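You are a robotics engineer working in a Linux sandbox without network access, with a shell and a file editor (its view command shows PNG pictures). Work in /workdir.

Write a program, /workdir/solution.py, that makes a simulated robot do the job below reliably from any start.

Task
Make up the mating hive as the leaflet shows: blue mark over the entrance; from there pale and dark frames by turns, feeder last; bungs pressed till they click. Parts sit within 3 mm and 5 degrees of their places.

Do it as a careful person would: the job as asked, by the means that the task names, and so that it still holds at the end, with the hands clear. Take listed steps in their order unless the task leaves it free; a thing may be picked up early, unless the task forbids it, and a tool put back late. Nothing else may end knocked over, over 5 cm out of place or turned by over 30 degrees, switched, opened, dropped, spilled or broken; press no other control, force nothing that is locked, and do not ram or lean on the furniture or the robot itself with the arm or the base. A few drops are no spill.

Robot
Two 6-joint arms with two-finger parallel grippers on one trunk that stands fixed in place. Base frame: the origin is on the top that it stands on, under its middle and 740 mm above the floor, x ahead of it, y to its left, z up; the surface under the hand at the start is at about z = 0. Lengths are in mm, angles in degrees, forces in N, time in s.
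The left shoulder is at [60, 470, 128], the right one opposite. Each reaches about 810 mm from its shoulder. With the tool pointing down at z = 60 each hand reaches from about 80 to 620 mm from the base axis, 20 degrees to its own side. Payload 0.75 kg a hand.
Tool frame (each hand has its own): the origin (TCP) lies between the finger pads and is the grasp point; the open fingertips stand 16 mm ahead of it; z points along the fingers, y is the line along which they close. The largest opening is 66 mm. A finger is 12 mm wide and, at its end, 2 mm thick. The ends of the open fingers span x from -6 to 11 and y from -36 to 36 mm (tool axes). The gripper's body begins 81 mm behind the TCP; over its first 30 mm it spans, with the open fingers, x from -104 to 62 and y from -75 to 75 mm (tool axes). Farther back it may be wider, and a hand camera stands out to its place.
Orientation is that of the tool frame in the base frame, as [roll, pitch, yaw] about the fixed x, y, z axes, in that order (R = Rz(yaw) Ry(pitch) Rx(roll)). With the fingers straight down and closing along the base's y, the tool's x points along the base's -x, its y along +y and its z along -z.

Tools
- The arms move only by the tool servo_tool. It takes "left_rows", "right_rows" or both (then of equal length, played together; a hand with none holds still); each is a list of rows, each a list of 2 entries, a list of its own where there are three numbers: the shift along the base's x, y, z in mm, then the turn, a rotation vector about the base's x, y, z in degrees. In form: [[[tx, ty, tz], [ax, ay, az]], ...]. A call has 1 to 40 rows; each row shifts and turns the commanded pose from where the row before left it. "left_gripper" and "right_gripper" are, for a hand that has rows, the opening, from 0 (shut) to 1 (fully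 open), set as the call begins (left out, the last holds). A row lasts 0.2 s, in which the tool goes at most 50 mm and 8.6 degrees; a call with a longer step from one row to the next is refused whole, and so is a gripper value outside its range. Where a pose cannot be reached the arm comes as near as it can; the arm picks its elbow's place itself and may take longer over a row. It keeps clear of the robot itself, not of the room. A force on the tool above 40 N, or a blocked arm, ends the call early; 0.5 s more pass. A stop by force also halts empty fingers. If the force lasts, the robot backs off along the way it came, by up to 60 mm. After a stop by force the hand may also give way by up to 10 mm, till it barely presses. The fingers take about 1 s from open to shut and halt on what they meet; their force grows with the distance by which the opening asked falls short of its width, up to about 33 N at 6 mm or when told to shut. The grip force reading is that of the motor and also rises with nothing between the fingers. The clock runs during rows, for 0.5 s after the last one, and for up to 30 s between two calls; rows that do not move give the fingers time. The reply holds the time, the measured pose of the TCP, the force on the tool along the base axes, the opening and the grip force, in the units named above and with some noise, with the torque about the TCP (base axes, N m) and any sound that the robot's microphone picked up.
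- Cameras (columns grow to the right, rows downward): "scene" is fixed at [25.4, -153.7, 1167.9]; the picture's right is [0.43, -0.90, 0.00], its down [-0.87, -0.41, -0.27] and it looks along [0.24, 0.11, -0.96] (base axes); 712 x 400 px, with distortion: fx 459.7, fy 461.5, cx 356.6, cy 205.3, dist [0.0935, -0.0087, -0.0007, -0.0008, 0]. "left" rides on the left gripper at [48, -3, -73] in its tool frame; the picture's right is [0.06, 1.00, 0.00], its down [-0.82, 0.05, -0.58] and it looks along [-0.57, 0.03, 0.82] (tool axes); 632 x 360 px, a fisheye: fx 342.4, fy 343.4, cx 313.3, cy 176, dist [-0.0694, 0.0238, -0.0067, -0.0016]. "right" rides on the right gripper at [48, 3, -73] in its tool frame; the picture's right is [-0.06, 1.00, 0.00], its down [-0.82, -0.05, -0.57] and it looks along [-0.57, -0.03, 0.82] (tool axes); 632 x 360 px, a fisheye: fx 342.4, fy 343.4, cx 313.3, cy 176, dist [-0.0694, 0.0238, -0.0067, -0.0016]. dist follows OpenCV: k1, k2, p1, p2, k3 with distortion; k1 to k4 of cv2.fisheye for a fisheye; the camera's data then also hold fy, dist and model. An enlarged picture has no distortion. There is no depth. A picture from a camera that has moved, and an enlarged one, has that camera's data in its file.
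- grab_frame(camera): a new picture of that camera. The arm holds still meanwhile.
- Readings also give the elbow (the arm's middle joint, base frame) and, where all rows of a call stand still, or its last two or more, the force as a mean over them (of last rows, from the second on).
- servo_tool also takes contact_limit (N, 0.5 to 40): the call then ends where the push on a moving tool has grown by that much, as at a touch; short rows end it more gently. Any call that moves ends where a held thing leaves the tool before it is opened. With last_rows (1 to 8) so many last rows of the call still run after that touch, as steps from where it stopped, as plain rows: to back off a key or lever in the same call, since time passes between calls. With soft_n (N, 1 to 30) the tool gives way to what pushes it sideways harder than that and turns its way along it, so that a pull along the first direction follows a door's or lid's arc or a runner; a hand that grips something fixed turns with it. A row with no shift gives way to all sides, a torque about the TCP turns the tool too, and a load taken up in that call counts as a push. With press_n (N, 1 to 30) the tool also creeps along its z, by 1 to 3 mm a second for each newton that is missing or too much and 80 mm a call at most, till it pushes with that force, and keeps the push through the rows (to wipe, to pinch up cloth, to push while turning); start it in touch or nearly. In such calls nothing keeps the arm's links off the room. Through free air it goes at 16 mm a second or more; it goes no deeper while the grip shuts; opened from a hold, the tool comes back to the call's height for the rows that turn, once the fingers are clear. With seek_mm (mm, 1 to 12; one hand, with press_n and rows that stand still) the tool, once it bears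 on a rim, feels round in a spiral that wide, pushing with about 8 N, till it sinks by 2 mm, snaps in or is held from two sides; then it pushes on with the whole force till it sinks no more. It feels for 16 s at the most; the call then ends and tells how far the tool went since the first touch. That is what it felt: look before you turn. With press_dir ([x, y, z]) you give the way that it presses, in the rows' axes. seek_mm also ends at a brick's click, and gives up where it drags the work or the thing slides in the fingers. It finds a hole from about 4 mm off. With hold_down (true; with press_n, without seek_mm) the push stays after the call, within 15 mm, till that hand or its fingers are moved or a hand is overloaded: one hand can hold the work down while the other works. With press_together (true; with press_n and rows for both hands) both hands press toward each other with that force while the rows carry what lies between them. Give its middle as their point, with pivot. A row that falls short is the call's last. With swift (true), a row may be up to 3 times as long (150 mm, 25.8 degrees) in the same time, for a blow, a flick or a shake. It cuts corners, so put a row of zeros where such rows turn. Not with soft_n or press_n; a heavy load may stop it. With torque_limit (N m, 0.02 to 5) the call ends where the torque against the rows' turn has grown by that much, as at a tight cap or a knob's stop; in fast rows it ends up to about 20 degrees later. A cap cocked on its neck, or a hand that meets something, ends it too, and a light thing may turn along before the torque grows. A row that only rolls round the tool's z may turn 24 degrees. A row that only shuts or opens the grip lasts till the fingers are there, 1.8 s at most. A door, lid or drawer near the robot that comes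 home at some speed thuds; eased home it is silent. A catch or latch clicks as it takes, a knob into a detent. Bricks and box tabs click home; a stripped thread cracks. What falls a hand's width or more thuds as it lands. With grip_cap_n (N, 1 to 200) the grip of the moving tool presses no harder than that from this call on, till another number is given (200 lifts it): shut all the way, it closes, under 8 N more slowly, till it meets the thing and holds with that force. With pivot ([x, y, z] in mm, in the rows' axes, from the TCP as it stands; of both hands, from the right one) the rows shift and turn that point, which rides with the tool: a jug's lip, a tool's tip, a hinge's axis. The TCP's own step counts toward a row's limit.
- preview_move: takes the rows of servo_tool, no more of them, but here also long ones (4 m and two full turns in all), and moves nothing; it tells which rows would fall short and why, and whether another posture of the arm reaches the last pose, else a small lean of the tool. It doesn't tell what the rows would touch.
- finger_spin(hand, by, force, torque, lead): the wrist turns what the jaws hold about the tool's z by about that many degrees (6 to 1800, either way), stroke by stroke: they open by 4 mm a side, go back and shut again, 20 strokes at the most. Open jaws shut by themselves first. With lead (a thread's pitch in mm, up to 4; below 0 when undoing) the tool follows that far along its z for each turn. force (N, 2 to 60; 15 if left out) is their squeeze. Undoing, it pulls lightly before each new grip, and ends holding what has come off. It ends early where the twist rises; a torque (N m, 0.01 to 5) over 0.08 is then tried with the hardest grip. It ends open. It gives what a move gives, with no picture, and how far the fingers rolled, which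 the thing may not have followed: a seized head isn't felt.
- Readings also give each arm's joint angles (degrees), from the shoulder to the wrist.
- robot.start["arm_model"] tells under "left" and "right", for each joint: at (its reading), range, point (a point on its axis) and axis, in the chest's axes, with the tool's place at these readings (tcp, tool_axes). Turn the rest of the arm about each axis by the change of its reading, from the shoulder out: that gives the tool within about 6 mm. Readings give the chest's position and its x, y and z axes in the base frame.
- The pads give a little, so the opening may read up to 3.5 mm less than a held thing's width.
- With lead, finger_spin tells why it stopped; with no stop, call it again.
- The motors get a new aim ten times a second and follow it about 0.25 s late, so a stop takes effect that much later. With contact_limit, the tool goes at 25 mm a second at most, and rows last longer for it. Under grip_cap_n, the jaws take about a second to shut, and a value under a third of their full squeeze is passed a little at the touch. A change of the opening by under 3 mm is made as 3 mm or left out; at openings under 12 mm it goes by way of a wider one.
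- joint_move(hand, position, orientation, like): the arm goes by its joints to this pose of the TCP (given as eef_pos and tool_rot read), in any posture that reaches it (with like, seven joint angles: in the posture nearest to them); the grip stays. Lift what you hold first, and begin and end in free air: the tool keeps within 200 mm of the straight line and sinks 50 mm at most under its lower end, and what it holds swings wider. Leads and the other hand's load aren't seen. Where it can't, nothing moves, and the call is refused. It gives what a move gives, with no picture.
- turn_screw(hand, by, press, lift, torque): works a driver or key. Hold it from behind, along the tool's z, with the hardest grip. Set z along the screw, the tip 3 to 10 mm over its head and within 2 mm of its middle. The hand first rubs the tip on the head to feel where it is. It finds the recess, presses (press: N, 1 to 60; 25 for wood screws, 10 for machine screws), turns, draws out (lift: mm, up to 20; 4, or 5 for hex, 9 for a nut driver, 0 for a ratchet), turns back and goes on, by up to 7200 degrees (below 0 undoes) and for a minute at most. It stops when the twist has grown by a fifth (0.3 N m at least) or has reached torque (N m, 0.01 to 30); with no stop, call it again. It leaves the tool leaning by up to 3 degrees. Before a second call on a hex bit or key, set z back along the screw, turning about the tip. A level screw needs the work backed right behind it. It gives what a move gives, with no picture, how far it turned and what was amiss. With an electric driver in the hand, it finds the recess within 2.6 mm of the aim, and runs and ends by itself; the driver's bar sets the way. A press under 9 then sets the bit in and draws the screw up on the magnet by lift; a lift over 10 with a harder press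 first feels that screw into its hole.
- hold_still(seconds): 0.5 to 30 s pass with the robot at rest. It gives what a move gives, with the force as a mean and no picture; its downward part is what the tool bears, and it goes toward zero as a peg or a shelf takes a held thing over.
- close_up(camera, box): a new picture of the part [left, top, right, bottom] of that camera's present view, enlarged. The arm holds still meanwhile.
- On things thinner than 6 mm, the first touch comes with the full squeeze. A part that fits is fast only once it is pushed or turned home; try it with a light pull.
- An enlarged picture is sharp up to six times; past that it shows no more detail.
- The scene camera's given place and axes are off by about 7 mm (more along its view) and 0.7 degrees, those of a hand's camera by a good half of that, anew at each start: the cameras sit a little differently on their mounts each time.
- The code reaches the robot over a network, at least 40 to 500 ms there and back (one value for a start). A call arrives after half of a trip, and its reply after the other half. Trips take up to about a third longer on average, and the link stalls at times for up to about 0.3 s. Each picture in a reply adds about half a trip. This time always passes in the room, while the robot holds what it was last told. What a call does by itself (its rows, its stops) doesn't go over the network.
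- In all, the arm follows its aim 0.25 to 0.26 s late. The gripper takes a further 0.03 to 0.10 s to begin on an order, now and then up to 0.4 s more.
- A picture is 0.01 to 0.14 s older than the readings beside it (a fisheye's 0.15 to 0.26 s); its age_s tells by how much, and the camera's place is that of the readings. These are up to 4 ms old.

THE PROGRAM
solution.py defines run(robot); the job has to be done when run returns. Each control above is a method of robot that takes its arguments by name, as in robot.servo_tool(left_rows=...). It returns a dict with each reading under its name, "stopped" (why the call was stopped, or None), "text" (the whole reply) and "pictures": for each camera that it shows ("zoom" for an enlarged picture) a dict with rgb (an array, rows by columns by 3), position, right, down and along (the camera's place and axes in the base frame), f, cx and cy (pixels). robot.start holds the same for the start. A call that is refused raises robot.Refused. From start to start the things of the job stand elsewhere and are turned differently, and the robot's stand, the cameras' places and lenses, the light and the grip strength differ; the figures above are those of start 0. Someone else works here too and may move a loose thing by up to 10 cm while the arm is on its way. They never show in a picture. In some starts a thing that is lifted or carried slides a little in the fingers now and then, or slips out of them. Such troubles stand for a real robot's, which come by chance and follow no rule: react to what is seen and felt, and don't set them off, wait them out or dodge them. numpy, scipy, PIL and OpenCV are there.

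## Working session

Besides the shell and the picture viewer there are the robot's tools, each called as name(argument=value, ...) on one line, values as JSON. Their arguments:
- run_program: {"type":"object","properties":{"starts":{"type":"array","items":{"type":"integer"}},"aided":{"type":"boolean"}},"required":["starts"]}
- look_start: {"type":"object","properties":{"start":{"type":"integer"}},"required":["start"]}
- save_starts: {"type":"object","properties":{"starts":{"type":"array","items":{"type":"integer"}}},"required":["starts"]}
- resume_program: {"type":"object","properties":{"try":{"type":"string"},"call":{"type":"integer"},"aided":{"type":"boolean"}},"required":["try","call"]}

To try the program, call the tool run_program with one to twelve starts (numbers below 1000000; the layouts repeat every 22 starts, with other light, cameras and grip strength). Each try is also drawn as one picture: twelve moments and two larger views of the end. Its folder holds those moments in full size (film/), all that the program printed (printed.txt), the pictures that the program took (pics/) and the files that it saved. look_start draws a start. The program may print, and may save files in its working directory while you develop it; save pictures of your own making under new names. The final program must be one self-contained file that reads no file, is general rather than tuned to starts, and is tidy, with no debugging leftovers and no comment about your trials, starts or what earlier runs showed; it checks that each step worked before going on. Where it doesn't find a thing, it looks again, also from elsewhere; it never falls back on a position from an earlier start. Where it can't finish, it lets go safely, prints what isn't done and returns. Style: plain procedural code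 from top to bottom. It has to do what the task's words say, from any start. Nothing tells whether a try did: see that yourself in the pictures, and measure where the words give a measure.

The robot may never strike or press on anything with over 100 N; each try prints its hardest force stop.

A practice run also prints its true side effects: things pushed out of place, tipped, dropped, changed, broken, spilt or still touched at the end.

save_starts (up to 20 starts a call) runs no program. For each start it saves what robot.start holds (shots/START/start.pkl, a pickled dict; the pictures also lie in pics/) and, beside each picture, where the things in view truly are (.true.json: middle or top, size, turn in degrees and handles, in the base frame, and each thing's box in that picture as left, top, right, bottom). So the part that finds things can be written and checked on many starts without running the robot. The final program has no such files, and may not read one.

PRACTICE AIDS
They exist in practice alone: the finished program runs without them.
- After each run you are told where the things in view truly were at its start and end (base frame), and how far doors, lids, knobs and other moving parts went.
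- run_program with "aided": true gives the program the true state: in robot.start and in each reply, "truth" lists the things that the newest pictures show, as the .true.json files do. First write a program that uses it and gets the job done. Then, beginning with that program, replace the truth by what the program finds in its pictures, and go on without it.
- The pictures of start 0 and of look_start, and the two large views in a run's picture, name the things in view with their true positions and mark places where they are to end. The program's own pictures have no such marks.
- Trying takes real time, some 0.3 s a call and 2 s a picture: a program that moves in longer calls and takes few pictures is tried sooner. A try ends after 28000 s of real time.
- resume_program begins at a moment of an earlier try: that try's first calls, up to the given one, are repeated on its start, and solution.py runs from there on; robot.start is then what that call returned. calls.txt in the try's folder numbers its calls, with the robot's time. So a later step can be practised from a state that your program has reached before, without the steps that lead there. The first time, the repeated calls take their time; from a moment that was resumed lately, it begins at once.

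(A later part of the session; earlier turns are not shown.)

```bash
cd /workdir && cat src/d_vision* src/e_parts*
```

```text
# ---------------------------------------------------------------------------
# Pictures, and the fitting of shapes to their edges.
# ---------------------------------------------------------------------------

# Colours in a picture that is balanced on the board: R - G and G - B as shares of R + G + B,
# the leeway of each, and the R + G + B below which a pixel is too dim.
BOARD_COLOUR = np.array([215, 195, 165])
COLOURS = {"white": (0.005, 0.005, 0.03, 0.04, 600), "pale": (0.025, 0.06, 0.045, 0.07, 620), "brown": (0.11, 0.07, 0.06, 0.045, 250),
           "pink": (0.18, 0.012, 0.11, 0.035, 300), "red": (0.35, 0.025, 0.18, 0.06, 220), "yellow": (0.045, 0.26, 0.07, 0.13, 350),
           "green": (-0.05, 0.08, 0.045, 0.05, 250), "blue": (-0.14, -0.25, 0.16, 0.17, 60)}


def to_pixels(view, points):
    """Pixels of points given in the camera's axes."""
    x, y, z = points[..., 0], points[..., 1], points[..., 2]
    if view["model"] == "fisheye":
        reach = np.maximum(np.hypot(x, y), 1e-9)
        angle = np.minimum(np.arctan2(reach, z), 1.3)
        scale = angle * np.polyval(np.r_[view["dist"][::-1], 1], angle ** 2) / reach
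        x, y = x * scale, y * scale
    else:
        x, y = x / np.maximum(z, 1), y / np.maximum(z, 1)
        if view["model"] == "radial":
            k1, k2, p1, p2, _ = view["dist"]
            r2 = np.minimum(x * x + y * y, 2)
            grow = 1 + k1 * r2 + k2 * r2 * r2
            x, y = x * grow + 2 * p1 * x * y + p2 * (r2 + 2 * x * x), y * grow + p1 * (r2 + 2 * y * y) + 2 * p2 * x * y
    return np.stack([view["f"] * x + view["cx"], view["fy"] * y + view["cy"]], -1)


def make_view(picture):
    """A picture with its lens, the place that the robot gives for its camera, and its colour gradients.

    Its screens are shapes that hide others and have their poses in the camera's axes."""
    view = {"model": picture.get("model", "plain"), "dist": np.array(picture.get("dist", np.zeros(5))), "f": picture["f"],
            "fy": picture.get("fy", picture["f"]), "cx": picture["cx"], "cy": picture["cy"]}
    axes = Rotation.from_matrix(np.c_[picture["right"], picture["down"], picture["along"]]).as_matrix()
    view["given"] = pose(picture["position"], axes)
    view["rgb"] = cv2.GaussianBlur(picture["rgb"].astype(np.float32), (0, 0), 0.7)
    view["gx"] = cv2.Scharr(view["rgb"], cv2.CV_32F, 1, 0, scale=1 / 32)
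    view["gy"] = cv2.Scharr(view["rgb"], cv2.CV_32F, 0, 1, scale=1 / 32)
    view["size"], view["screens"] = np.array(picture["rgb"].shape[1::-1]), []
    view["balance"] = np.float32([1.2, 1.2, 1.2])
    return view


def sample(image, pixels):
    flat = pixels.reshape(-1, 2).astype(np.float32)
    padded = np.zeros((-(-len(flat) // 1000) * 1000 or 1000, 2), np.float32)
    padded[:len(flat)] = flat
    values = cv2.remap(image, padded.reshape(-1, 1000, 2), None, cv2.INTER_LINEAR, borderMode=cv2.BORDER_CONSTANT)
    return values.reshape((-1,) + image.shape[2:])[:len(flat)].reshape(pixels.shape[:-1] + image.shape[2:])


def in_frame(view, pixels, margin=3):
    return ((pixels >= margin) & (pixels <= view["size"] - 1 - margin)).all(-1)


def tint(view, colour):
    """How like one of the COLOURS each pixel is, from 0 to 1."""
    redness, yellowness, red_leeway, yellow_leeway, bright = COLOURS[colour]
    red, green, blue = np.moveaxis(view["rgb"] * view["balance"], -1, 0)
    total = red + green + blue + 1
    off = (((red - green) / total - redness) / red_leeway) ** 2 + (((green - blue) / total - yellowness) / yellow_leeway) ** 2
    return (np.minimum(total / bright, 1) ** 3 / (1 + off ** 2)).astype(np.float32)


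def hidden(eye, points, things):
    """Which points are screened from the eye by any of the things, each a shape and its pose."""
    out = np.zeros(len(points), bool)
    for form, at in things if len(points) else ():
        back = inverse(at)
        start, end = carry(back, points), carry(back, eye)
        run = end - start
        start = start + 0.5 * unit(run)
        with np.errstate(divide="ignore", invalid="ignore"):
            a, b = (form["low"] - start) / run, (form["high"] - start) / run
            near = np.flatnonzero(~out & (np.maximum(np.minimum(a, b).max(1), 0) < np.minimum(np.maximum(a, b).min(1), 1)))
            normals, offsets = form["planes"][..., :3].reshape(-1, 3), form["planes"][..., 3].ravel()
            height = (start[near] @ normals.T + offsets + 0.05).reshape(len(near), len(form["planes"]), 6)
            rate = (run[near] @ normals.T + 1e-9).reshape(height.shape)
            cross = -height / rate
        enter = np.maximum(np.where(rate < 0, cross, -np.inf).max(2), 0)
        leave = np.minimum(np.where(rate > 0, cross, np.inf).min(2), 1)
        out[near] = (enter < leave).any(1)
    return out


def in_sight(view, camera, points, screens):
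    """The pixels of points, and which of them the picture shows."""
    local = carry(inverse(camera), points)
    pixels = to_pixels(view, local)
    shown = (local[:, 2] > 20) & in_frame(view, pixels)
    shown[shown] = ~hidden(camera[:3, 3], points[shown], screens + [(form, camera @ at) for form, at in view["screens"]])
    return pixels, shown


def outline(view, camera, form, at, screens):
    """The points and directions, in the shape's own axes, of its edges that this picture can show."""
    points, ways = form["points"], form["ways"]
    eye = carry(inverse(at), camera[:3, 3])
    for radius, z0, z1 in form["drums"]:
        side = np.arccos(min(radius / max(np.hypot(eye[0], eye[1]), 1e-6), 1))
        for angle in np.arctan2(eye[1], eye[0]) + np.array([side, -side]) if side > 0.5 else ():
            heights = np.linspace(z0, z1, 7)[1:-1]
            points = np.r_[points, np.c_[np.full(5, radius * np.cos(angle)), np.full(5, radius * np.sin(angle)), heights]]
            ways = np.r_[ways, np.tile([0, 0, 1.0], (5, 1))]
    kept = (np.abs((unit(points - eye) * ways).sum(1)) < 0.95) & in_sight(view, camera, carry(at, points), [(form, at)] + screens)[1]
    return points[kept], ways[kept]


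def traces(view, seen_from, points, ways):
    """Where edge points fall in the picture, and the edges' normals there."""
    local = carry(seen_from, points)
    pixels = to_pixels(view, local)
    tangents = unit(to_pixels(view, local + 0.5 * ways @ seen_from[:3, :3].T) - pixels)
    return pixels, tangents[:, ::-1] * [1, -1]


def shares_of(points, ways, pixels, normals):
    """How much each edge point counts: half, where two edges fall together in the picture."""
    a, b = KDTree(pixels).query_pairs(7, output_type="ndarray").T
    together = (np.abs(((pixels[a] - pixels[b]) * normals[a]).sum(1)) < 2) & (np.abs((normals[a] * normals[b]).sum(1)) > 0.98)
    twins = together & (np.linalg.norm(np.cross(points[a] - points[b], ways[a]), axis=1) > 2)
    return np.where(np.isin(np.arange(len(points)), np.r_[a[twins], b[twins]]), 0.5, 1)


def find_edges(view, pixels, normals, reach):
    """For each point, the three best edges of like direction across it: their offsets in pixels and their merits."""
    steps = np.arange(-reach - 1, reach + 2)
    tangents = normals[:, ::-1] * [1, -1]
    grid = pixels[:, None] + steps[:, None] * normals[:, None]
    gx, gy = (sum(sample(view[key], grid + side * tangents[:, None]) for side in (-1.5, 0, 1.5)) / 3 for key in ("gx", "gy"))
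    across = np.linalg.norm(gx * normals[:, None, :1] + gy * normals[:, None, 1:], axis=2)
    along = np.linalg.norm(gx * tangents[:, None, :1] + gy * tangents[:, None, 1:], axis=2)
    before, middle, after = across[:, :-2], across[:, 1:-1], across[:, 2:]
    strength = np.maximum(middle - 2.0 * along[:, 1:-1] - 1.0, 0)
    merit = np.where((middle > before) & (middle >= after) & in_frame(view, grid[:, 1:-1], 2), strength / (strength + 4), 0)
    offsets = steps[1:-1] + 0.5 * (before - after) / np.minimum(before - 2 * middle + after, -1e-6)
    best = np.argsort(-merit * np.exp(-0.5 * (steps[1:-1] / reach) ** 2), axis=1)[:, :3]
    return np.clip(np.take_along_axis(offsets, best, 1), -reach - 1, reach + 1), np.take_along_axis(merit, best, 1)


def doubt_of(at, shift, turn, pivot=None):
    """A doubt is six twists by which a pose may be off: here, mm along and degrees about the axes of a pivot."""
    pivot = pose(at[:3, 3]) if pivot is None else pivot
    axes = pivot[:3, :3]
    return np.block([[axes, np.cross(axes.T, at[:3, 3] - pivot[:3, 3]).T], [np.zeros((3, 3)), axes]]) * spread(shift, turn)


def item(at, doubt=None, form=None, seen=True):
    """A camera or a thing in a fit: its pose, its doubt (None: fixed), its shape, and whether its edges count."""
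    return {"at": at, "guess": at, "doubt": doubt, "form": form, "seen": seen and form is not None}


def screens_for(items, name):
    return [(other["form"], other["at"]) for key, other in items.items() if key != name and other["form"] is not None]


def slopes(view, camera, at, points, normals):
    """For each edge point: its place, and how many pixels it moves across its edge for a millimetre along each base axis."""
    places = carry(at, points)
    local = carry(inverse(camera), places)
    moved = to_pixels(view, local[:, None] + 0.1 * camera[:3, :3]) - to_pixels(view, local)[:, None]
    return places, 10 * (moved * normals[:, None]).sum(2)


def fit(shots, items, reaches=(10, 6, 4, 3)):
    """Moves the items so that their edges meet those in the shots, each a view and the name of its camera.

    Each item then holds its new pose, its covariance, and the share of its edges that was found ("score")."""
    free = [name for name, thing in items.items() if thing["doubt"] is not None]
    slot = {name: slice(6 * i, 6 * i + 6) for i, name in enumerate(free)}
    firmness = np.linalg.inv(block_diag(*[items[name]["doubt"] @ items[name]["doubt"].T for name in free]))
    for round_number, reach in enumerate(reaches):
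        if round_number % 2 == 0:
            edges = [(view, camera, name, outline(view, items[camera]["at"], thing["form"], thing["at"], screens_for(items, name)))
                     for view, camera in shots for name, thing in items.items() if thing["seen"]]
        rows, offsets, merits, owners = [np.zeros((0, len(firmness)))], [np.zeros((0, 3))], [np.zeros((0, 3))], []
        shares = np.zeros(0)
        for view, camera, name, (points, ways) in edges:
            if len(points):
                pixels, normals = traces(view, inverse(items[camera]["at"]) @ items[name]["at"], points, ways)
                places, slope = slopes(view, items[camera]["at"], items[name]["at"], points, normals)
                row = np.zeros((len(points), len(firmness)))
                for key, sign in ((name, 1), (camera, -1)):
                    if key in slot:
                        row[:, slot[key]] = sign * np.c_[slope, np.cross(places - items[key]["at"][:3, 3], slope)]
                offset, merit = find_edges(view, pixels, normals, reach)
                rows, offsets, merits = rows + [row], offsets + [offset], merits + [merit]
                owners += [(name, camera)] * len(points)
                shares = np.r_[shares, shares_of(points, ways, pixels, normals)]
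        rows, offsets, merits = np.concatenate(rows), np.concatenate(offsets), np.concatenate(merits)
        pull = np.concatenate([twist_to(items[name]["guess"], items[name]["at"]) for name in free])
        step = np.zeros(len(firmness))
        for width in np.geomspace(reach / 2, max(reach / 4, 0.8), 5):
            likeness = merits * np.exp(-0.5 * ((offsets - (rows @ step)[:, None]) / width) ** 2)
            weights = shares[:, None] * likeness / (likeness.sum(1, keepdims=True) + 0.25) / (width ** 2 + 1.5)
            normal = (rows.T * weights.sum(1)) @ rows + firmness
            step = np.linalg.solve(normal, rows.T @ (weights * offsets).sum(1) + firmness @ pull)
        for name in free:
            items[name]["at"] = nudged(items[name]["at"], step[slot[name]])
    found = shares * (merits * np.exp(-0.5 * (offsets - (rows @ step)[:, None]) ** 2)).max(1)
    covariance = np.linalg.inv(normal)
    for name, thing in items.items():
        own = np.array([name in owner for owner in owners], bool)
        thing["count"], thing["score"] = int(own.sum()), found[own].sum() / max(shares[own].sum(), 1)
        thing["covariance"] = covariance[slot[name], slot[name]] if name in slot else np.zeros((6, 6))
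    return found.sum() - 0.2 * shares.sum() - 0.5 * (pull - step) @ firmness @ (pull - step)


def edge_distances(view):
    """For eight edge directions, each pixel's distance to the nearest edge of that direction."""
    if "distances" not in view:
        gx, gy = view["gx"], view["gy"]
        xx, yy, xy = (gx * gx).sum(2), (gy * gy).sum(2), (gx * gy).sum(2)
        angle = 0.5 * np.arctan2(cv2.blur(2 * xy, (3, 3)), cv2.blur(xx - yy, (3, 3)))
        size = np.sqrt(xx + yy) * 8
        ridge = cv2.Canny((size * np.cos(angle)).astype(np.int16), (size * np.sin(angle)).astype(np.int16), 30, 50, L2gradient=True) > 0
        turn = angle / np.pi * 8
        view["distances"] = np.stack([cv2.distanceTransform((~(ridge & (np.abs((turn - k + 4) % 8 - 4) < 0.9))).astype(np.uint8), cv2.DIST_L2, 3)
                                      for k in range(8)])
        view["nearness"] = {}
    return view["distances"]


def nearness(view, width):
    """Like edge_distances, as a reward that is the smaller the more such edges there are all around."""
    distances = edge_distances(view)
    if width not in view["nearness"]:
        near = np.exp(-0.5 * (distances / width) ** 2)
        view["nearness"][width] = np.stack([layer - 0.7 * cv2.blur(layer, (12 * width + 9,) * 2) for layer in near])
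    return view["nearness"][width]


def rewards(view, seen_from, points, ways, layers):
    """The mean reward of edge points for each of many poses in the camera's axes."""
    turns = seen_from[:, :3, :3].transpose(0, 2, 1).astype(np.float32)
    local = points.astype(np.float32) @ turns + seen_from[:, None, :3, 3].astype(np.float32)
    pixels = to_pixels(view, local)
    tangents = to_pixels(view, local + ways.astype(np.float32) @ turns) - pixels
    layer = np.rint(np.arctan2(tangents[..., 1], tangents[..., 0]) / np.pi * 8 + 4).astype(int) % 8
    column, row = np.clip(np.rint(pixels), 0, view["size"] - 1).astype(int).transpose(2, 0, 1)
    return (layers[layer, row, column] * (in_frame(view, pixels) & (local[..., 2] > 20))).mean(1)


def search(shots, items, name, tries=2500, keep=4):
    """The likeliest poses of one item (a camera or a thing) within its doubt, by a coarse match of edges."""
    random = np.random.default_rng(0)
    mover = items[name]
    groups = []
    for view, camera in shots:
        for key, thing in items.items():
            if thing["seen"] and name in (key, camera):
                points, ways = outline(view, items[camera]["at"], thing["form"], thing["at"], screens_for(items, key))
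                if len(points):
                    groups.append((view, camera, key, points, ways))
    total = sum(len(group[3]) for group in groups)
    if total < 8:
        return [mover["at"]]

    def judge(draws, width, budget):
        moved, value, stride = many_nudged(mover["at"], draws @ mover["doubt"].T), 0, max(1, total // budget)
        for view, camera, key, points, ways in groups:
            seen_from = np.linalg.inv(moved) @ items[key]["at"] if camera == name else inverse(items[camera]["at"]) @ moved
            value = value + rewards(view, seen_from, points[::stride], ways[::stride], nearness(view, width)) * len(points) / total
        return value - 0.003 * (draws ** 2).sum(1)

    draws = random.normal(size=(tries, 6))
    draws[0] = 0
    draws = draws[np.argsort(-judge(draws, 6, 120))[:20]]
    for width, scale in ((6, 0.25), (3, 0.15), (3, 0.1), (3, 0.06), (2, 0.04)):
        trials = draws[:, None] + random.normal(size=(len(draws), 40, 6)) * scale * random.random((1, 40, 1)) * 1.5
        trials[:, 0] = draws
        values = judge(trials.reshape(-1, 6), width, 200).reshape(len(draws), 40)
        draws = trials[np.arange(len(draws)), values.argmax(1)]
    chosen = []
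    for draw in draws[np.argsort(-values.max(1))]:
        if len(chosen) < keep and all(np.linalg.norm(draw - other) > 0.3 for other in chosen):
            chosen.append(draw)
    return list(many_nudged(mover["at"], np.array(chosen) @ mover["doubt"].T))


def best_fit(shots, items, name, starts, reaches=(8, 5, 3)):
    """Fits from each of several poses of one item, and keeps the best outcome."""
    outcomes = []
    for start in starts:
        trial = {key: dict(thing) for key, thing in items.items()}
        trial[name]["at"] = start
        outcomes.append((fit(shots, trial, reaches), trial))
    value, trial = max(outcomes, key=lambda outcome: outcome[0])
    for key in items:
        items[key].update(trial[key])
    return value


# ---------------------------------------------------------------------------
# The kit. A part's origin is under the middle of its footprint, and its -x end is the entrance's.
# ---------------------------------------------------------------------------

RACK_Y, RACK_SLOTS, HIVE_SLOTS = -175.0, np.arange(-126, 127, 42.0), np.arange(-78, 79, 26.0)

RACK_WALLS = [side + (0, RACK_Y, 0) for side in mirrored([box(-145, 145, 53, 63, 9, 73.5)], "y")]
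BOARD, RACK = shape([box(-160, 160, -440, 440, 0, 9)] + RACK_WALLS, pitch=7), shape(RACK_WALLS, pitch=20)
FLOOR = shape([box(-119, 119, -65, 65, 0, 12), box(107, 119, -53, 53, 12, 26)] + mirrored(
    [box(-94, 119, 53, 65, 12, 26), box(-93.5, -88.5, 41, 53, 12, 21)]
    + [box(x - 6.1, x + 6.1, 40.3, 52.5, 12, 30.8) for x in (-68.3, 100.3)]
    + [box(x - 6.1, x + 6.1, 40.3, 52.5, 30.8, 37, 2.4) for x in (-68.3, 100.3)], "y"))
BLOCK = shape([box(-6, 6, -52, 52, 7, 14)] + mirrored([box(-6, 6, 12, 52, 0, 7)], "y"), pitch=2.5)
BODY = shape(mirrored([box(91, 103, -65, 65, 0, 100)], "x") + mirrored(
    [box(-91, 91, 53, 65, 0, 73), box(-91, 91, 60, 65, 73, 100)]
    + [box(x + 9.7, x + 16.3, 53, 60, 73, 82.5, 1.5) for x in HIVE_SLOTS[:-1]], "y"))
FRAME, FEEDER = (shape([box(-8.85, 8.85, -59, 59, 61, 69.6), box(-5.7, 5.7, -15.6, 15.6, 69.6, 85), box(-half, half, -48, 48, 2, 61)], pitch=4)
                 for half in (6.9, 8.8))
COVER = shape([box(-103, 103, -65, 65, 7, 13)] + mirrored([box(95, 103, -65, 65, 13, 35)], "x") + mirrored([box(-95, 95, 57, 65, 13, 35)], "y")
              + mirrored([box(80, 83, 50, 53, 0, 7)], "xy"), rings=[(62, 0, 13, 11.7), (-40, 0, 13, 7.8)])
ROOF_HANDLE = box(-44.5, 44.5, -9.5, 9.5, 25, 46)
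ROOF = dict(shape([box(-111.5, 111.5, -73.5, 73.5, 0, 25, 0.8), ROOF_HANDLE]), planes=planes_of(
    [box(-111, 111, -73, 73, 21, 25), ROOF_HANDLE] + mirrored([box(106, 111, -73, 73, 0, 21)], "x") + mirrored([box(-106, 106, 68, 73, 0, 21)], "y")))
BIG_BUNG = shape([], drums=[(11.5, 0, 6), (15.8, 6, 21.6)])
SMALL_BUNG = shape([], drums=[(7.5, 0, 6), (11.8, 6, 21.6)])

# What the hands keep clear of besides: the table, the leaflet behind the board, the camera's mast and the arms' feet.
TABLE = shape([box(-400, 1000, -900, 900, -50, 0)], pitch=900)
LEAFLET_ROOM = shape([box(172, 420, -330, 330, 0, 275, (95, 95, 0, 0))], pitch=25)
MAST = shape([box(-60, 90, -75, 75, 0, 30), box(-30, 70, -45, 45, 30, 700)], pitch=25)
ARM_FOOT = shape([], drums=[(104, 0, 30), (80, 30, 100), (60, 100, 170)])

# The arm's links, each in its own axes.
UPPER_ARM_LINK = shape([box(-30, 30, -35, 35, 0, 300), box(0, 90, -40, 40, 265, 335)], pitch=20)
FOREARM_LINK = shape([box(-30, 30, -35, 35, 0, 300)], pitch=20)
PALM = shape([box(-26, 40, -76, 76, -106, -80), box(20, 72, -16, 16, -102, -66), box(-105, -20, -25, 25, -145, -100),
              box(-40, 40, -40, 40, -235, -106)], pitch=10)
FINGERTIP = np.array([1.2, 0, 18.6])


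@cache
def fingers(width):
    """Both fingers, this far open."""
    y = width / 2
    return shape(mirrored([box(-16, 15, y, y + 16, -18, 18.6, (12, 8.6, 0, 14.4)), box(-28, 28, y, y + 27, -50, -18, (12, 13, 0, 11)),
                           box(-28, 28, y, y + 27, -80, -50)], "y"), pitch=4)


def finger_outline():
    """The edges by which the fully open fingers stand out in their own camera's picture."""
    corners = np.array(mirrored([box(-15.65, 14.1, 35.95, 48.9, -18.4, 18.65, (11.75, 7.95, -2.9, 14.3))], "y"))
    starts, ends = corners[:, [0, 2, 4]].reshape(-1, 1, 3), corners[:, [4, 6, 5]].reshape(-1, 1, 3)
    points = starts + np.linspace(0.05, 0.95, 14)[:, None] * (ends - starts)
    speck = shape([box(-1, 1, -1, 1, -200, -199)])
    return dict(speck, points=points.reshape(-1, 3), ways=np.broadcast_to(unit(ends - starts), points.shape).reshape(-1, 3))


def pinches(width, points, turn, leans, bite, cost=0.0):
    """Ways to hold a part: the hand's pose in the part's axes, the width between the fingers, and a cost."""
    turns = [turn @ hand_turn(0, lean) for lean in leans]
    return [(pose(point - way @ (FINGERTIP - (0, 0, bite)), way), width, cost) for point in np.array(points, float) for way in turns]


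def kind(form, grasps, likenesses, rests, lift, mouth, rolls=()):
    """A kind of part. It looks the same in so many turns about z, and rests in these turns. lift frees it from its place,
    and mouth is the height over its seat at which it may first touch. Close to a wall it may be taken askew by the rolls."""
    middle, alike = (form["low"] + form["high"]) / 2, [pose(turn=spin("z", 360 * i / likenesses)) for i in range(likenesses)]
    askew = [like @ pose(middle + (0, 0, abs(roll) / 7.5), spin("y", roll)) @ pose(-middle) for roll in rolls for like in alike]
    return SimpleNamespace(form=form, grasps=grasps, lift=lift, mouth=mouth, rests=rests, middle=middle,
                           likenesses=np.array(alike), takings=np.array(alike + askew))


UPRIGHT, ACROSS, BACK = np.eye(3), spin("z", 90), spin("z", 180)
LEANS, ALL_ROUND = np.arange(-45, 46, 5), np.r_[np.arange(-180, 180, 10), -135, -45, 45, 135]
KINDS = {
    "floor": kind(FLOOR, [], 1, [UPRIGHT], 0, 0),
    "block": kind(BLOCK, pinches(12, [(0, 0, 8)], ACROSS, ALL_ROUND, 4.5) + pinches(12, [(0, -25, 8), (0, 25, 8)], ACROSS, ALL_ROUND, 4.5, 1.5)
                  + pinches(14, [(0, -25, 7), (0, 25, 7)], spin("y", 90) @ ACROSS, ALL_ROUND, 1.5, 1.5),
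                  2, [UPRIGHT, spin("x", 90), spin("y", 90), spin("y", -90), spin("x", 180)], 40, 16, (-15, -10, 10, 15)),
    "body": kind(BODY, sum((pinches(5, [(0, -62.5, 92), (0, 62.5, 92)], turn, LEANS, 11) + pinches(12, [(-97, 0, 85), (97, 0, 85)], turn @ ACROSS, LEANS, 15, 1.5)
                            for turn in (UPRIGHT, BACK)), []), 1, [UPRIGHT], 25, 11),
    **{name: kind(form, pinches(31.6, [(0, 0, 79)], UPRIGHT, np.arange(-135, 136, 5), 5), 2, [UPRIGHT, spin("y", 90), spin("y", -90)], 97, 27)
       for name, form in (("frame", FRAME), ("feeder", FEEDER))},
    "cover": kind(COVER, sum((pinches(8, [(0, -61, 26)], turn, LEANS, 8) + pinches(8, [(0, 61, 26)], turn, LEANS, 8)
                              + pinches(8, [(-99, 0, 26), (99, 0, 26)], turn @ ACROSS, LEANS, 8, 1.0) for turn in (UPRIGHT, BACK)), []), 1, [UPRIGHT], 22, 8),
    "big bung": kind(BIG_BUNG, pinches(32, [(0, 0, 16)], UPRIGHT, ALL_ROUND, 4.5) + pinches(32, [(0, 0, 11.5)], UPRIGHT, ALL_ROUND, 3, 1.5), 12, [UPRIGHT, spin("y", 90), spin("y", 180)], 30, 8),
    "small bung": kind(SMALL_BUNG, pinches(24, [(0, 0, 16)], UPRIGHT, ALL_ROUND, 4.5) + pinches(24, [(0, 0, 11.5)], UPRIGHT, ALL_ROUND, 3, 1.5), 12, [UPRIGHT, spin("y", 90), spin("y", 180)], 30, 8),
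    "roof": kind(ROOF, pinches(19, [(0, 0, 37)], UPRIGHT, LEANS, 8), 2, [UPRIGHT], 36, 21),
}

# The leaflet's steps in their order: each part's kind and colour, what it sits on, and where.
STEPS = {
    "entrance block": ("block", "pale", "floor", (-80.5, 0, 12)),
    "body": ("body", "white", "floor", (16, 0, 26.5)),
    "feeder": ("feeder", "pink", "body", (HIVE_SLOTS[6], 0, 12)),
    **{f"dark frame {i + 1}": ("frame", "brown", "body", (x, 0, 12)) for i, x in enumerate(HIVE_SLOTS[1:6:2])},
    **{f"pale frame {i + 1}": ("frame", "pale", "body", (x, 0, 12)) for i, x in enumerate(HIVE_SLOTS[0:6:2])},
    "inner cover": ("cover", "pale", "body", (0, 0, 93)),
    "yellow bung": ("small bung", "yellow", "inner cover", (-40, 0, 7)),
    "red bung": ("big bung", "red", "inner cover", (62, 0, 7)),
    "roof": ("roof", "white", "inner cover", (0, 0, 14.5)),
}
```

```bash
cd /workdir && cat src/f_motion* src/g_plan*
```

```text
# ---------------------------------------------------------------------------
# Moving. Friction stops each joint short of its order, so the order leads the joint
# by an amount that is learnt for each of its two directions.
# ---------------------------------------------------------------------------

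FULL_OPENING = 66.0
FRICTION_LEADS = ((-0.17, -2.1, -0.75, -0.2, -0.35, -0.2), (0.17, -0.1, 0.15, 0.2, 0.2, 0.2))
STIFFNESS = np.array([170, 225, 370, 67, 110, 30]) * 1000 * DEG ** 2


class Mishap(Exception):
    """A step did not go as planned; the parts have to be looked at again."""


def read_tool(reply, hand):
    return pose(reply[hand + "_eef_pos"], Rotation.from_euler("xyz", reply[hand + "_tool_rot"], degrees=True).as_matrix())


def take_readings(job, reply):
    """Notes both arms' joints, refined by the finer reading of the tool's pose, the openings, and any click."""
    job.clicked |= any(sound in str(reply.get("heard")) for sound in ("snap", "click"))
    for hand, arm in job.arms.items():
        joints = np.delete(np.array(reply[hand + "_joint angles"], float), 2)
        tool, grain = chain(hand, joints)[-1], spread(0.1, 0.1)
        slopes = jacobian(hand, joints, tool[:3, 3]) / grain[:, None]
        arm.joints = joints + np.linalg.solve(slopes.T @ slopes + 100 * np.eye(6), slopes.T @ (twist_to(read_tool(reply, hand), tool) / grain))
        arm.width = reply[hand + "_gripper_width"]
    return reply


def new_arm(hand):
    return SimpleNamespace(hand=hand, joints=None, order=None, lead=np.array(FRICTION_LEADS),
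                           width=FULL_OPENING, errors=np.zeros(18), covariance=np.diag(ERROR_DOUBT ** 2), sightings=[],
                           given_mount=None, mount=None, lens=None, held=None, grip=None, held_width=None)


def sync_order(job, arm):
    """Gives the arm a known order where it stands, which rows alone can't do."""
    order = arm.joints + np.mean(FRICTION_LEADS, 0)
    at = chain(arm.hand, order)[-1]
    angles = Rotation.from_matrix(at[:3, :3]).as_euler("xyz", degrees=True)
    take_readings(job, job.robot.joint_move(hand=arm.hand, position=list(at[:3, 3]), orientation=list(angles), like=list(np.insert(order, 2, 0))))
    arm.order, arm.lead = order, np.array(FRICTION_LEADS)


def send(job, arm, orders, **options):
    """Plays joint orders as rows of servo_tool, and returns the last reply."""
    tools = [chain(arm.hand, order)[-1] for order in [arm.order, *orders]]
    rows = []
    for twist in map(twist_to, tools[1:], tools):
        parts = int(max(np.linalg.norm(twist[:3]) / 48, np.linalg.norm(twist[3:]) / DEG / 8.3)) + 1
        rows += [[list(twist[:3] / parts), list(twist[3:] / DEG / parts)]] * parts
    for first in range(0, len(rows), 40):
        reply = take_readings(job, job.robot.servo_tool(**{arm.hand + "_rows": rows[first:first + 40]}, **options))
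        if reply["stopped"]:
            arm.order = arm.joints
            raise Mishap(f"the {arm.hand} arm was stopped")
    arm.order = orders[-1]
    return reply


def set_opening(job, arm, width):
    return send(job, arm, [arm.order], **{arm.hand + "_gripper": width / FULL_OPENING})


def drive(job, arm, path, pace=30.0, free=True, **options):
    """Follows a path of joints from rest to rest, at up to pace mm a row. In free air it also learns the leads."""
    path = np.array(path)
    tools = [chain(arm.hand, joints)[-1] for joints in path]
    lengths = np.cumsum([0] + [max(np.multiply(gap(a, b), (1, 5))) + 1e-6 for a, b in zip(tools, tools[1:])])
    share = np.linspace(0, 1, int(1.6 * lengths[-1] / pace) + 3)
    steps = np.stack([np.interp(lengths[-1] * (1 - np.cos(np.pi * share)) / 2, lengths, column) for column in path.T], 1)
    moving, onward = np.ptp(path, axis=0) > 0.04, np.diff(steps, axis=0) > 0
    leads = np.where(moving, np.where(onward, arm.lead[1], arm.lead[0]), arm.order - path[0])
    reply = send(job, arm, steps + np.r_[leads[:1], leads], **options)
    for joint in np.flatnonzero(moving & free):
        side = int(onward[-1, joint])
        change = 0.8 * (arm.order[joint] - arm.joints[joint] - arm.lead[side, joint])
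        arm.lead[side, joint] += change
        arm.lead[1 - side, joint] += change * 0.7 * (lengths[-1] > 20)
    return reply


def glide(job, arm, goal, pace=12.0, free=True):
    """Moves the hand along a straight line."""
    start = hand_at(arm)
    shares = np.linspace(0, 1, int(max(np.multiply(gap(goal, start), (1, 4))) / 10) + 2)
    path, spare = joints_to(arm, many_nudged(start, shares[:, None] * twist_to(goal, start)))
    if spare[1:].min() < -4 or np.abs(np.diff(path, axis=0)).max() > 30:
        raise Mishap(f"the {arm.hand} arm can't reach along its line")
    return drive(job, arm, path, pace, free)


def settle(job, arm, goal, point=FINGERTIP, within=(0.6, 0.6, 1.5), free=True):
    """Corrects the hand's pose until a point that rides with it is near enough to where it should be."""
    for _ in range(8):
        at = hand_at(arm)
        miss = np.abs(carry(at, point) - carry(goal, point))
        if (miss < within).all() and gap(at, goal)[1] < 0.6:
            return
        x, y, z = glide(job, arm, goal, 8, free)[arm.hand + "_force"]
        if max(np.hypot(x, y), z) > 22:
            raise Mishap(f"the {arm.hand} hand is held up")


def bear_down(job, arm, point, forces):
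    """Pushes straight down at a point with each force in turn, to just past a click. Each joint is ordered as far on as it yields."""
    per_newton = -jacobian(arm.hand, arm.joints + arm.errors[6:12], point)[2] / STIFFNESS
    ease = arm.joints + arm.lead.mean(0) + np.clip(20 * per_newton, -1, 1) * np.ptp(arm.lead, axis=0) / 2
    since_click = 0
    for force in forces:
        reply = send(job, arm, np.linspace(arm.order, ease + force * per_newton, 3)[1:])
        since_click += job.clicked
        if since_click > 1 or reply[arm.hand + "_force"][2] > 34:
            break


def relax(job, arm):
    send(job, arm, np.linspace(arm.order, arm.joints + arm.lead.mean(0), 3)[1:])


# ---------------------------------------------------------------------------
# Planning: clear routes, places to look from, and which hand holds a part how.
# ---------------------------------------------------------------------------

APPROACH = 55.0
CRUISING_HEIGHT = 140.0
REST_JOINTS, PARKED_JOINTS = np.array([[5.0, -15, 85, 0, 100, 0], [-35, -15, 85, 0, 100, 0]])


def known(job, but=()):
    return [(thing.form, thing.at) for name, thing in job.things.items() if name not in but]


def obstacles(job, but=()):
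    fixed = [(TABLE, np.eye(4)), (MAST, np.eye(4))]
    fixed += [(ARM_FOOT, base_error(arm) @ pose(shoulder(hand) * (1, 1, 0))) for hand, arm in job.arms.items()]
    if "board" in job.things:
        fixed.append((LEAFLET_ROOM, job.things["board"].at))
    return fixed + known(job, but)


def hand_shapes(arm, at, width=None):
    held = [(arm.held.form, at @ arm.grip)] if arm.held else []
    return [(fingers(round(arm.width if width is None else width)), at), (PALM, at)] + held


def arm_shapes(arm, joints=None):
    """The upper arm, the forearm, the hand and what it holds."""
    joints = arm.joints if joints is None else joints
    links = chain(arm.hand, joints + arm.errors[6:12])
    return [(UPPER_ARM_LINK, links[1]), (FOREARM_LINK, links[2])] + hand_shapes(arm, hand_at(arm, joints))


def room_around(job, arm, joints, enough=20.0):
    """How far the arm is from the things, and, with a wider berth, from the other arm."""
    shapes = arm_shapes(arm, joints)
    things = apart(shapes[1:], obstacles(job, but=[arm.held.name] if arm.held else []), enough)
    return min(things, apart(shapes, arm_shapes(job.arms[OTHER[arm.hand]]), enough + 25) - 25)


def raised(arm, joints, height):
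    """The joints for the hand that much higher, drawn toward the shoulder as far as the reach asks."""
    at = shifted(hand_at(arm, joints), (0, 0, height))
    inward = unit((shoulder(arm.hand) - carry(at, (0, 0, -WRIST_TO_TCP))) * (1, 1, 0))
    options, spare = joints_to(arm, np.array([shifted(at, inward * by) for by in range(0, 200, 20)]))
    return options[np.argmax(spare > 8)] if (spare > 8).any() else joints


def route(job, arm, goal):
    """Corners in joint space by which the arm gets to the goal without coming near anything. An empty hand keeps above all loose things."""
    start, random = arm.joints, np.random.default_rng(len(arm.sightings))
    ends = [(hand_at(arm, joints), room_around(job, arm, joints)) for joints in (start, goal)]
    strays = np.linspace(start, goal, 200) + random.normal(size=(200, 6)) * (20, 15, 25, 20, 20, 40) - (0, 10, 10, 0, 0, 0)
    strays = np.clip(strays, (-100, -60, 25, -100, 25, -165), (130, 60, 150, 100, 115, 165))
    corners = [start, goal] + [raised(arm, joints, height) for joints in (start, (start + goal) / 2, goal) for height in (50, 100, 170)]
    corners = np.array(corners + [joints for joints in strays if hand_at(arm, joints)[2, 2] < -0.6])
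    lengths = np.abs(corners[:, None] - corners) @ (9, 9, 6, 3, 4, 2)

    def roomy(joints):
        at = hand_at(arm, joints)
        high = at[2, 3] >= min([CRUISING_HEIGHT] + [end[2, 3] - 10 + 0.5 * np.linalg.norm((at - end)[:2, 3]) for end, _ in ends])
        return (high or arm.held) and room_around(job, arm, joints) >= min([20] + [room - 1.5 + 0.12 * sum(gap(at, end)) for end, room in ends])

    @cache
    def clear(a, b):
        between = np.linspace(corners[a], corners[b], int(lengths[a, b] / 25) + 2)[1:]
        return all(map(roomy, random.permutation(between)))

    costs = lengths + 300
    for _ in range(600):
        totals, onward = dijkstra(costs, indices=1, return_predecessors=True)
        if np.isinf(totals[0]):
            break
        path = [0]
        while path[-1] != 1:
            path.append(onward[path[-1]])
        blocked = next((leg for leg in [*zip(path, path), *zip(path, path[1:])] if not clear(*leg)), None)
        if not blocked:
            return corners[path]
        a, b = blocked if blocked[0] != blocked[1] else (blocked[0], slice(None))
        costs[a, b] = costs[b, a] = np.inf
    raise Mishap(f"the {arm.hand} arm has no clear way")


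def viewpoint(job, arm, sights, avoid=(), across=None):
    """The joints from which the arm's camera best sees these shapes, clear of the shapes to avoid and not along the line across."""
    target = carry(sights[0][1], (sights[0][0]["low"] + sights[0][0]["high"]) / 2)
    hands = []
    for heading, lean, distance in product(range(0, 360, 20), (-25, -10, 5, 20), (220, 280, 350)):
        turn = hand_turn(heading, lean)
        hands.append(pose(target - turn @ carry(arm.mount, (0, 0, distance)), turn))
    options, spare = joints_to(arm, np.array(hands))
    screens = obstacles(job, but=[name for name, thing in job.things.items() if any(thing.at is at for _, at in sights)])
    best = (-np.inf, None)
    for joints in [arm.joints, *options[spare > 12]]:
        shapes, camera = arm_shapes(arm, joints), hand_at(arm, joints) @ arm.mount
        offset = carry(inverse(camera), target)
        value = -np.linalg.norm(offset) / 700 - np.hypot(*offset[:2]) / 300 - np.abs(joints - arm.joints).sum() / 2500
        value += 0.1 * (joints is arm.joints) - (0 if across is None else 0.4 * (camera[:3, 2] @ across) ** 2)
        if value + 0.6 > best[0] and apart(shapes[1:], screens + list(sights), 45) > 40 and apart(shapes, avoid, 70) > 65:
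            seen = [len(outline(arm.lens, camera, form, at, screens + list(avoid[:4]))[0]) / len(form["points"]) for form, at in sights]
            best = max(best, (value + min(np.mean(seen), 0.6), joints), key=lambda choice: choice[0])
    return best[1]


def resting_places(job, thing):
    """Poses in which a part can be set down on the way: where it lay, and in a few roomy spots on the board and in front of it."""
    board, origin = job.things["board"].at, thing.home if holder_of(job, thing) else thing.at
    if thing.hangs:
        return free_slots(job, thing, rack_slots(job))
    others, spots = obstacles(job, but=[thing.name, "board"])[1:], []
    for x, y in [*product(range(-300, 101, 20), range(-400, 401, 40)), carry(inverse(board) @ origin, thing.kind.middle)[:2]]:
        inside = min(160 - abs(x), 440 - abs(y))
        spot = carry(board, (x, y, 9 if inside > 0 else 0))
        if abs(inside) > 35 and spot[0] > 60:
            free = apart([(SMALL_BUNG, pose(spot))], others + [(RACK if inside > 0 else BOARD, board)], 100)
            spots.append((free - 0.15 * np.linalg.norm(spot - origin[:3, 3]), spot))
    chosen = [spots[-1][1]]
    for _, spot in sorted(spots, key=lambda choice: -choice[0]):
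        if len(chosen) < 5 and all(np.linalg.norm(spot - other) > 90 for other in chosen[1:]):
            chosen.append(spot)
    places = [rest_on(thing.kind, spot, spin("z", yaw) @ rest) for spot in chosen for rest in thing.kind.rests[:2] for yaw in range(0, 360, 30)]
    bulk = shape([box(*np.c_[thing.form["low"], thing.form["high"]].ravel())])
    return [at for at in places if apart([(bulk, shifted(at, (0, 0, 9)))], obstacles(job, but=[thing.name]), 9) > 8]


def rest_on(part, spot, turn):
    """The pose of a part so turned, with its middle over the spot."""
    return pose(spot - (turn @ part.middle) * (1, 1, 0) - (0, 0, (part.form["corners"] @ turn[2]).min()), turn)


def hold_costs(arm, hands, lift):
    """A quick cost for each pose of the hand, which is infinite out of reach or in the table."""
    backed, lifted = hands.copy(), hands.copy()
    backed[..., :3, 3] -= APPROACH * hands[..., :3, 2]
    lifted[..., 2, 3] += lift
    (joints, spare), (upper, spare_lifted) = joints_to(arm, hands), joints_to(arm, lifted)
    spare = np.minimum.reduce([spare, spare_lifted, joints_to(arm, backed)[1]])
    lowest = (hands[..., 2, :3] @ PALM["corners"].T).min(-1) + hands[..., 2, 3]
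    lean, look = (np.arccos(np.clip(-hands[..., 2, :3] @ way, -1, 1)) / DEG for way in ((0, 0, 1), arm.mount[:3, 2]))
    cost = 25 / (np.maximum(spare, 0) + 2) + (lean / 45) ** 2 + (look / 80) ** 2 + 30 * hands[..., 2, 1] ** 2 + (joints[..., 5] / 200) ** 2
    return np.where((spare > 2) & (lowest > 3) & (lean < 62) & (np.abs(upper - joints).max(-1) < 60), cost, np.inf)


def opening_for(width):
    return min(width + 12, FULL_OPENING)


def meets_itself(job, arm, at):
    """Whether the robot would refuse this pose for being too near its own foot."""
    if np.linalg.norm((at[:3, 3] - shoulder(arm.hand))[:2]) > 270:
        return False
    path = np.r_[np.linspace(arm.order, REST_JOINTS, 3), np.linspace(REST_JOINTS, joints_to(arm, shifted(at, (0, 0, -5)))[0], 5)[1:]]
    tools = [chain(arm.hand, joints)[-1] for joints in path]
    rows = [[list(twist[:3]), list(twist[3:] / DEG)] for twist in map(twist_to, tools[1:], tools)]
    return "no clear posture" in job.robot.preview_move(**{arm.hand + "_rows": rows})["text"]


def crowding(job, arm, thing, place, at, width, in_hand=False):
    """The cost of the hand's nearness to other things while it holds a part there; infinite where it would touch them."""
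    others, backed = obstacles(job, but=[thing.name]) + ([] if in_hand else [(thing.form, place)]), at @ pose((0, 0, -APPROACH))
    tips = 2 * in_hand + min(apart([(fingers(round(opening_for(width))), at @ pose((0, 0, -back)))], others, 4) for back in (0, 12, 30))
    if tips < 1:
        return np.inf
    palm = 2 * in_hand + min(apart([(PALM, at), (PALM, backed)], others, 22), 5 + apart([(fingers(FULL_OPENING), backed)], others, 17))
    return np.inf if palm < 7 or meets_itself(job, arm, at) else 1.5 / tips + (max(22 - palm, 0) / 4) ** 3


def holder_of(job, thing):
    return next((arm for arm in job.arms.values() if arm.held is thing), None)


def plan_move(job, thing, goals):
    """The first move of the cheapest way to get a part to one of its goals: the arm, its grasp, and where it sets the part down."""
    part, arms, holder = thing.kind, list(job.arms.values()), holder_of(job, thing)
    grasps = part.grasps + ([(inverse(holder.grip), holder.width, 0)] if holder else [])
    held_as, widths, extras = (np.array(column) for column in zip(*grasps))
    in_hand = (arms.index(holder) + 1) * len(grasps) - 1 if holder else None
    extras = np.tile(extras, 2) + 4 * np.array([thing.setbacks.count(hold) for hold in range(2 * len(grasps))])
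    for most_moves in (1, 4) if goals else ():
        poses = [thing.at @ part.takings, np.concatenate([goal @ part.likenesses for goal in goals])]
        poses += [place @ part.likenesses for place in resting_places(job, thing)] if most_moves > 1 else []
        table = [np.concatenate([hold_costs(arm, alike @ held_as[:, None], part.lift) for arm in arms]) for alike in poses]
        table[0] += np.inf if holder else 0
        best, checked = np.array([costs.min(1) for costs in table]), set()
        for _ in range(3000):
            steps = [(place, hold, table[place][hold].argmin()) for place, hold in cheapest_moves(best, extras, most_moves, in_hand)]
            hands = [poses[place][like] @ held_as[hold % len(grasps)] for place, hold, like in steps]
            unchecked = [(step, at) for step, at in zip(steps, hands) if step not in checked]
            if not unchecked:
                break
            (place, hold, like), at = unchecked[0]
            arm, width = arms[hold // len(grasps)], widths[hold % len(grasps)]
            table[place][hold, like] += crowding(job, arm, thing, poses[place][like] if place else thing.at, at, width, hold == in_hand)
            best[place, hold] = table[place][hold].min()
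            checked.add((place, hold, like))
        if steps and not unchecked:
            down = 0 if holder else 1
            place, hold, like = steps[down]
            return SimpleNamespace(thing=thing, arm=arms[hold // len(grasps)], width=widths[hold % len(grasps)], hold=hold,
                                   grasp=inverse(thing.at) @ hands[0], like_grasp=held_as[hold % len(grasps)],
                                   place=poses[place][like], hand=hands[down], last=place == 1)
    return None


def cheapest_moves(costs, extras, most_moves, first_hold):
    """The places and holds, in turn taking up and setting down, that lead from place 0 (or from a hold) to place 1."""
    at_place, trail, outcomes = np.where(np.arange(len(costs)) == 0, 0, np.inf), [], []
    for move in range(most_moves):
        taking = at_place[:, None] + costs
        holding = taking.min(0) + extras + 10
        if move == 0 and first_hold is not None:
            holding = np.where(np.arange(len(holding)) == first_hold, 0, np.inf)
        at_place = (holding + costs).min(1)
        trail.append((taking.argmin(0), (holding + costs).argmin(1)))
        outcomes.append(at_place[1])
    steps, place = [], 1
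    for sources, holds in reversed(trail[:np.argmin(outcomes) + 1] if np.isfinite(min(outcomes)) else []):
        steps = [(sources[holds[place]], holds[place]), (place, holds[place])] + steps
        place = sources[holds[place]]
    return steps[first_hold is not None:]
```

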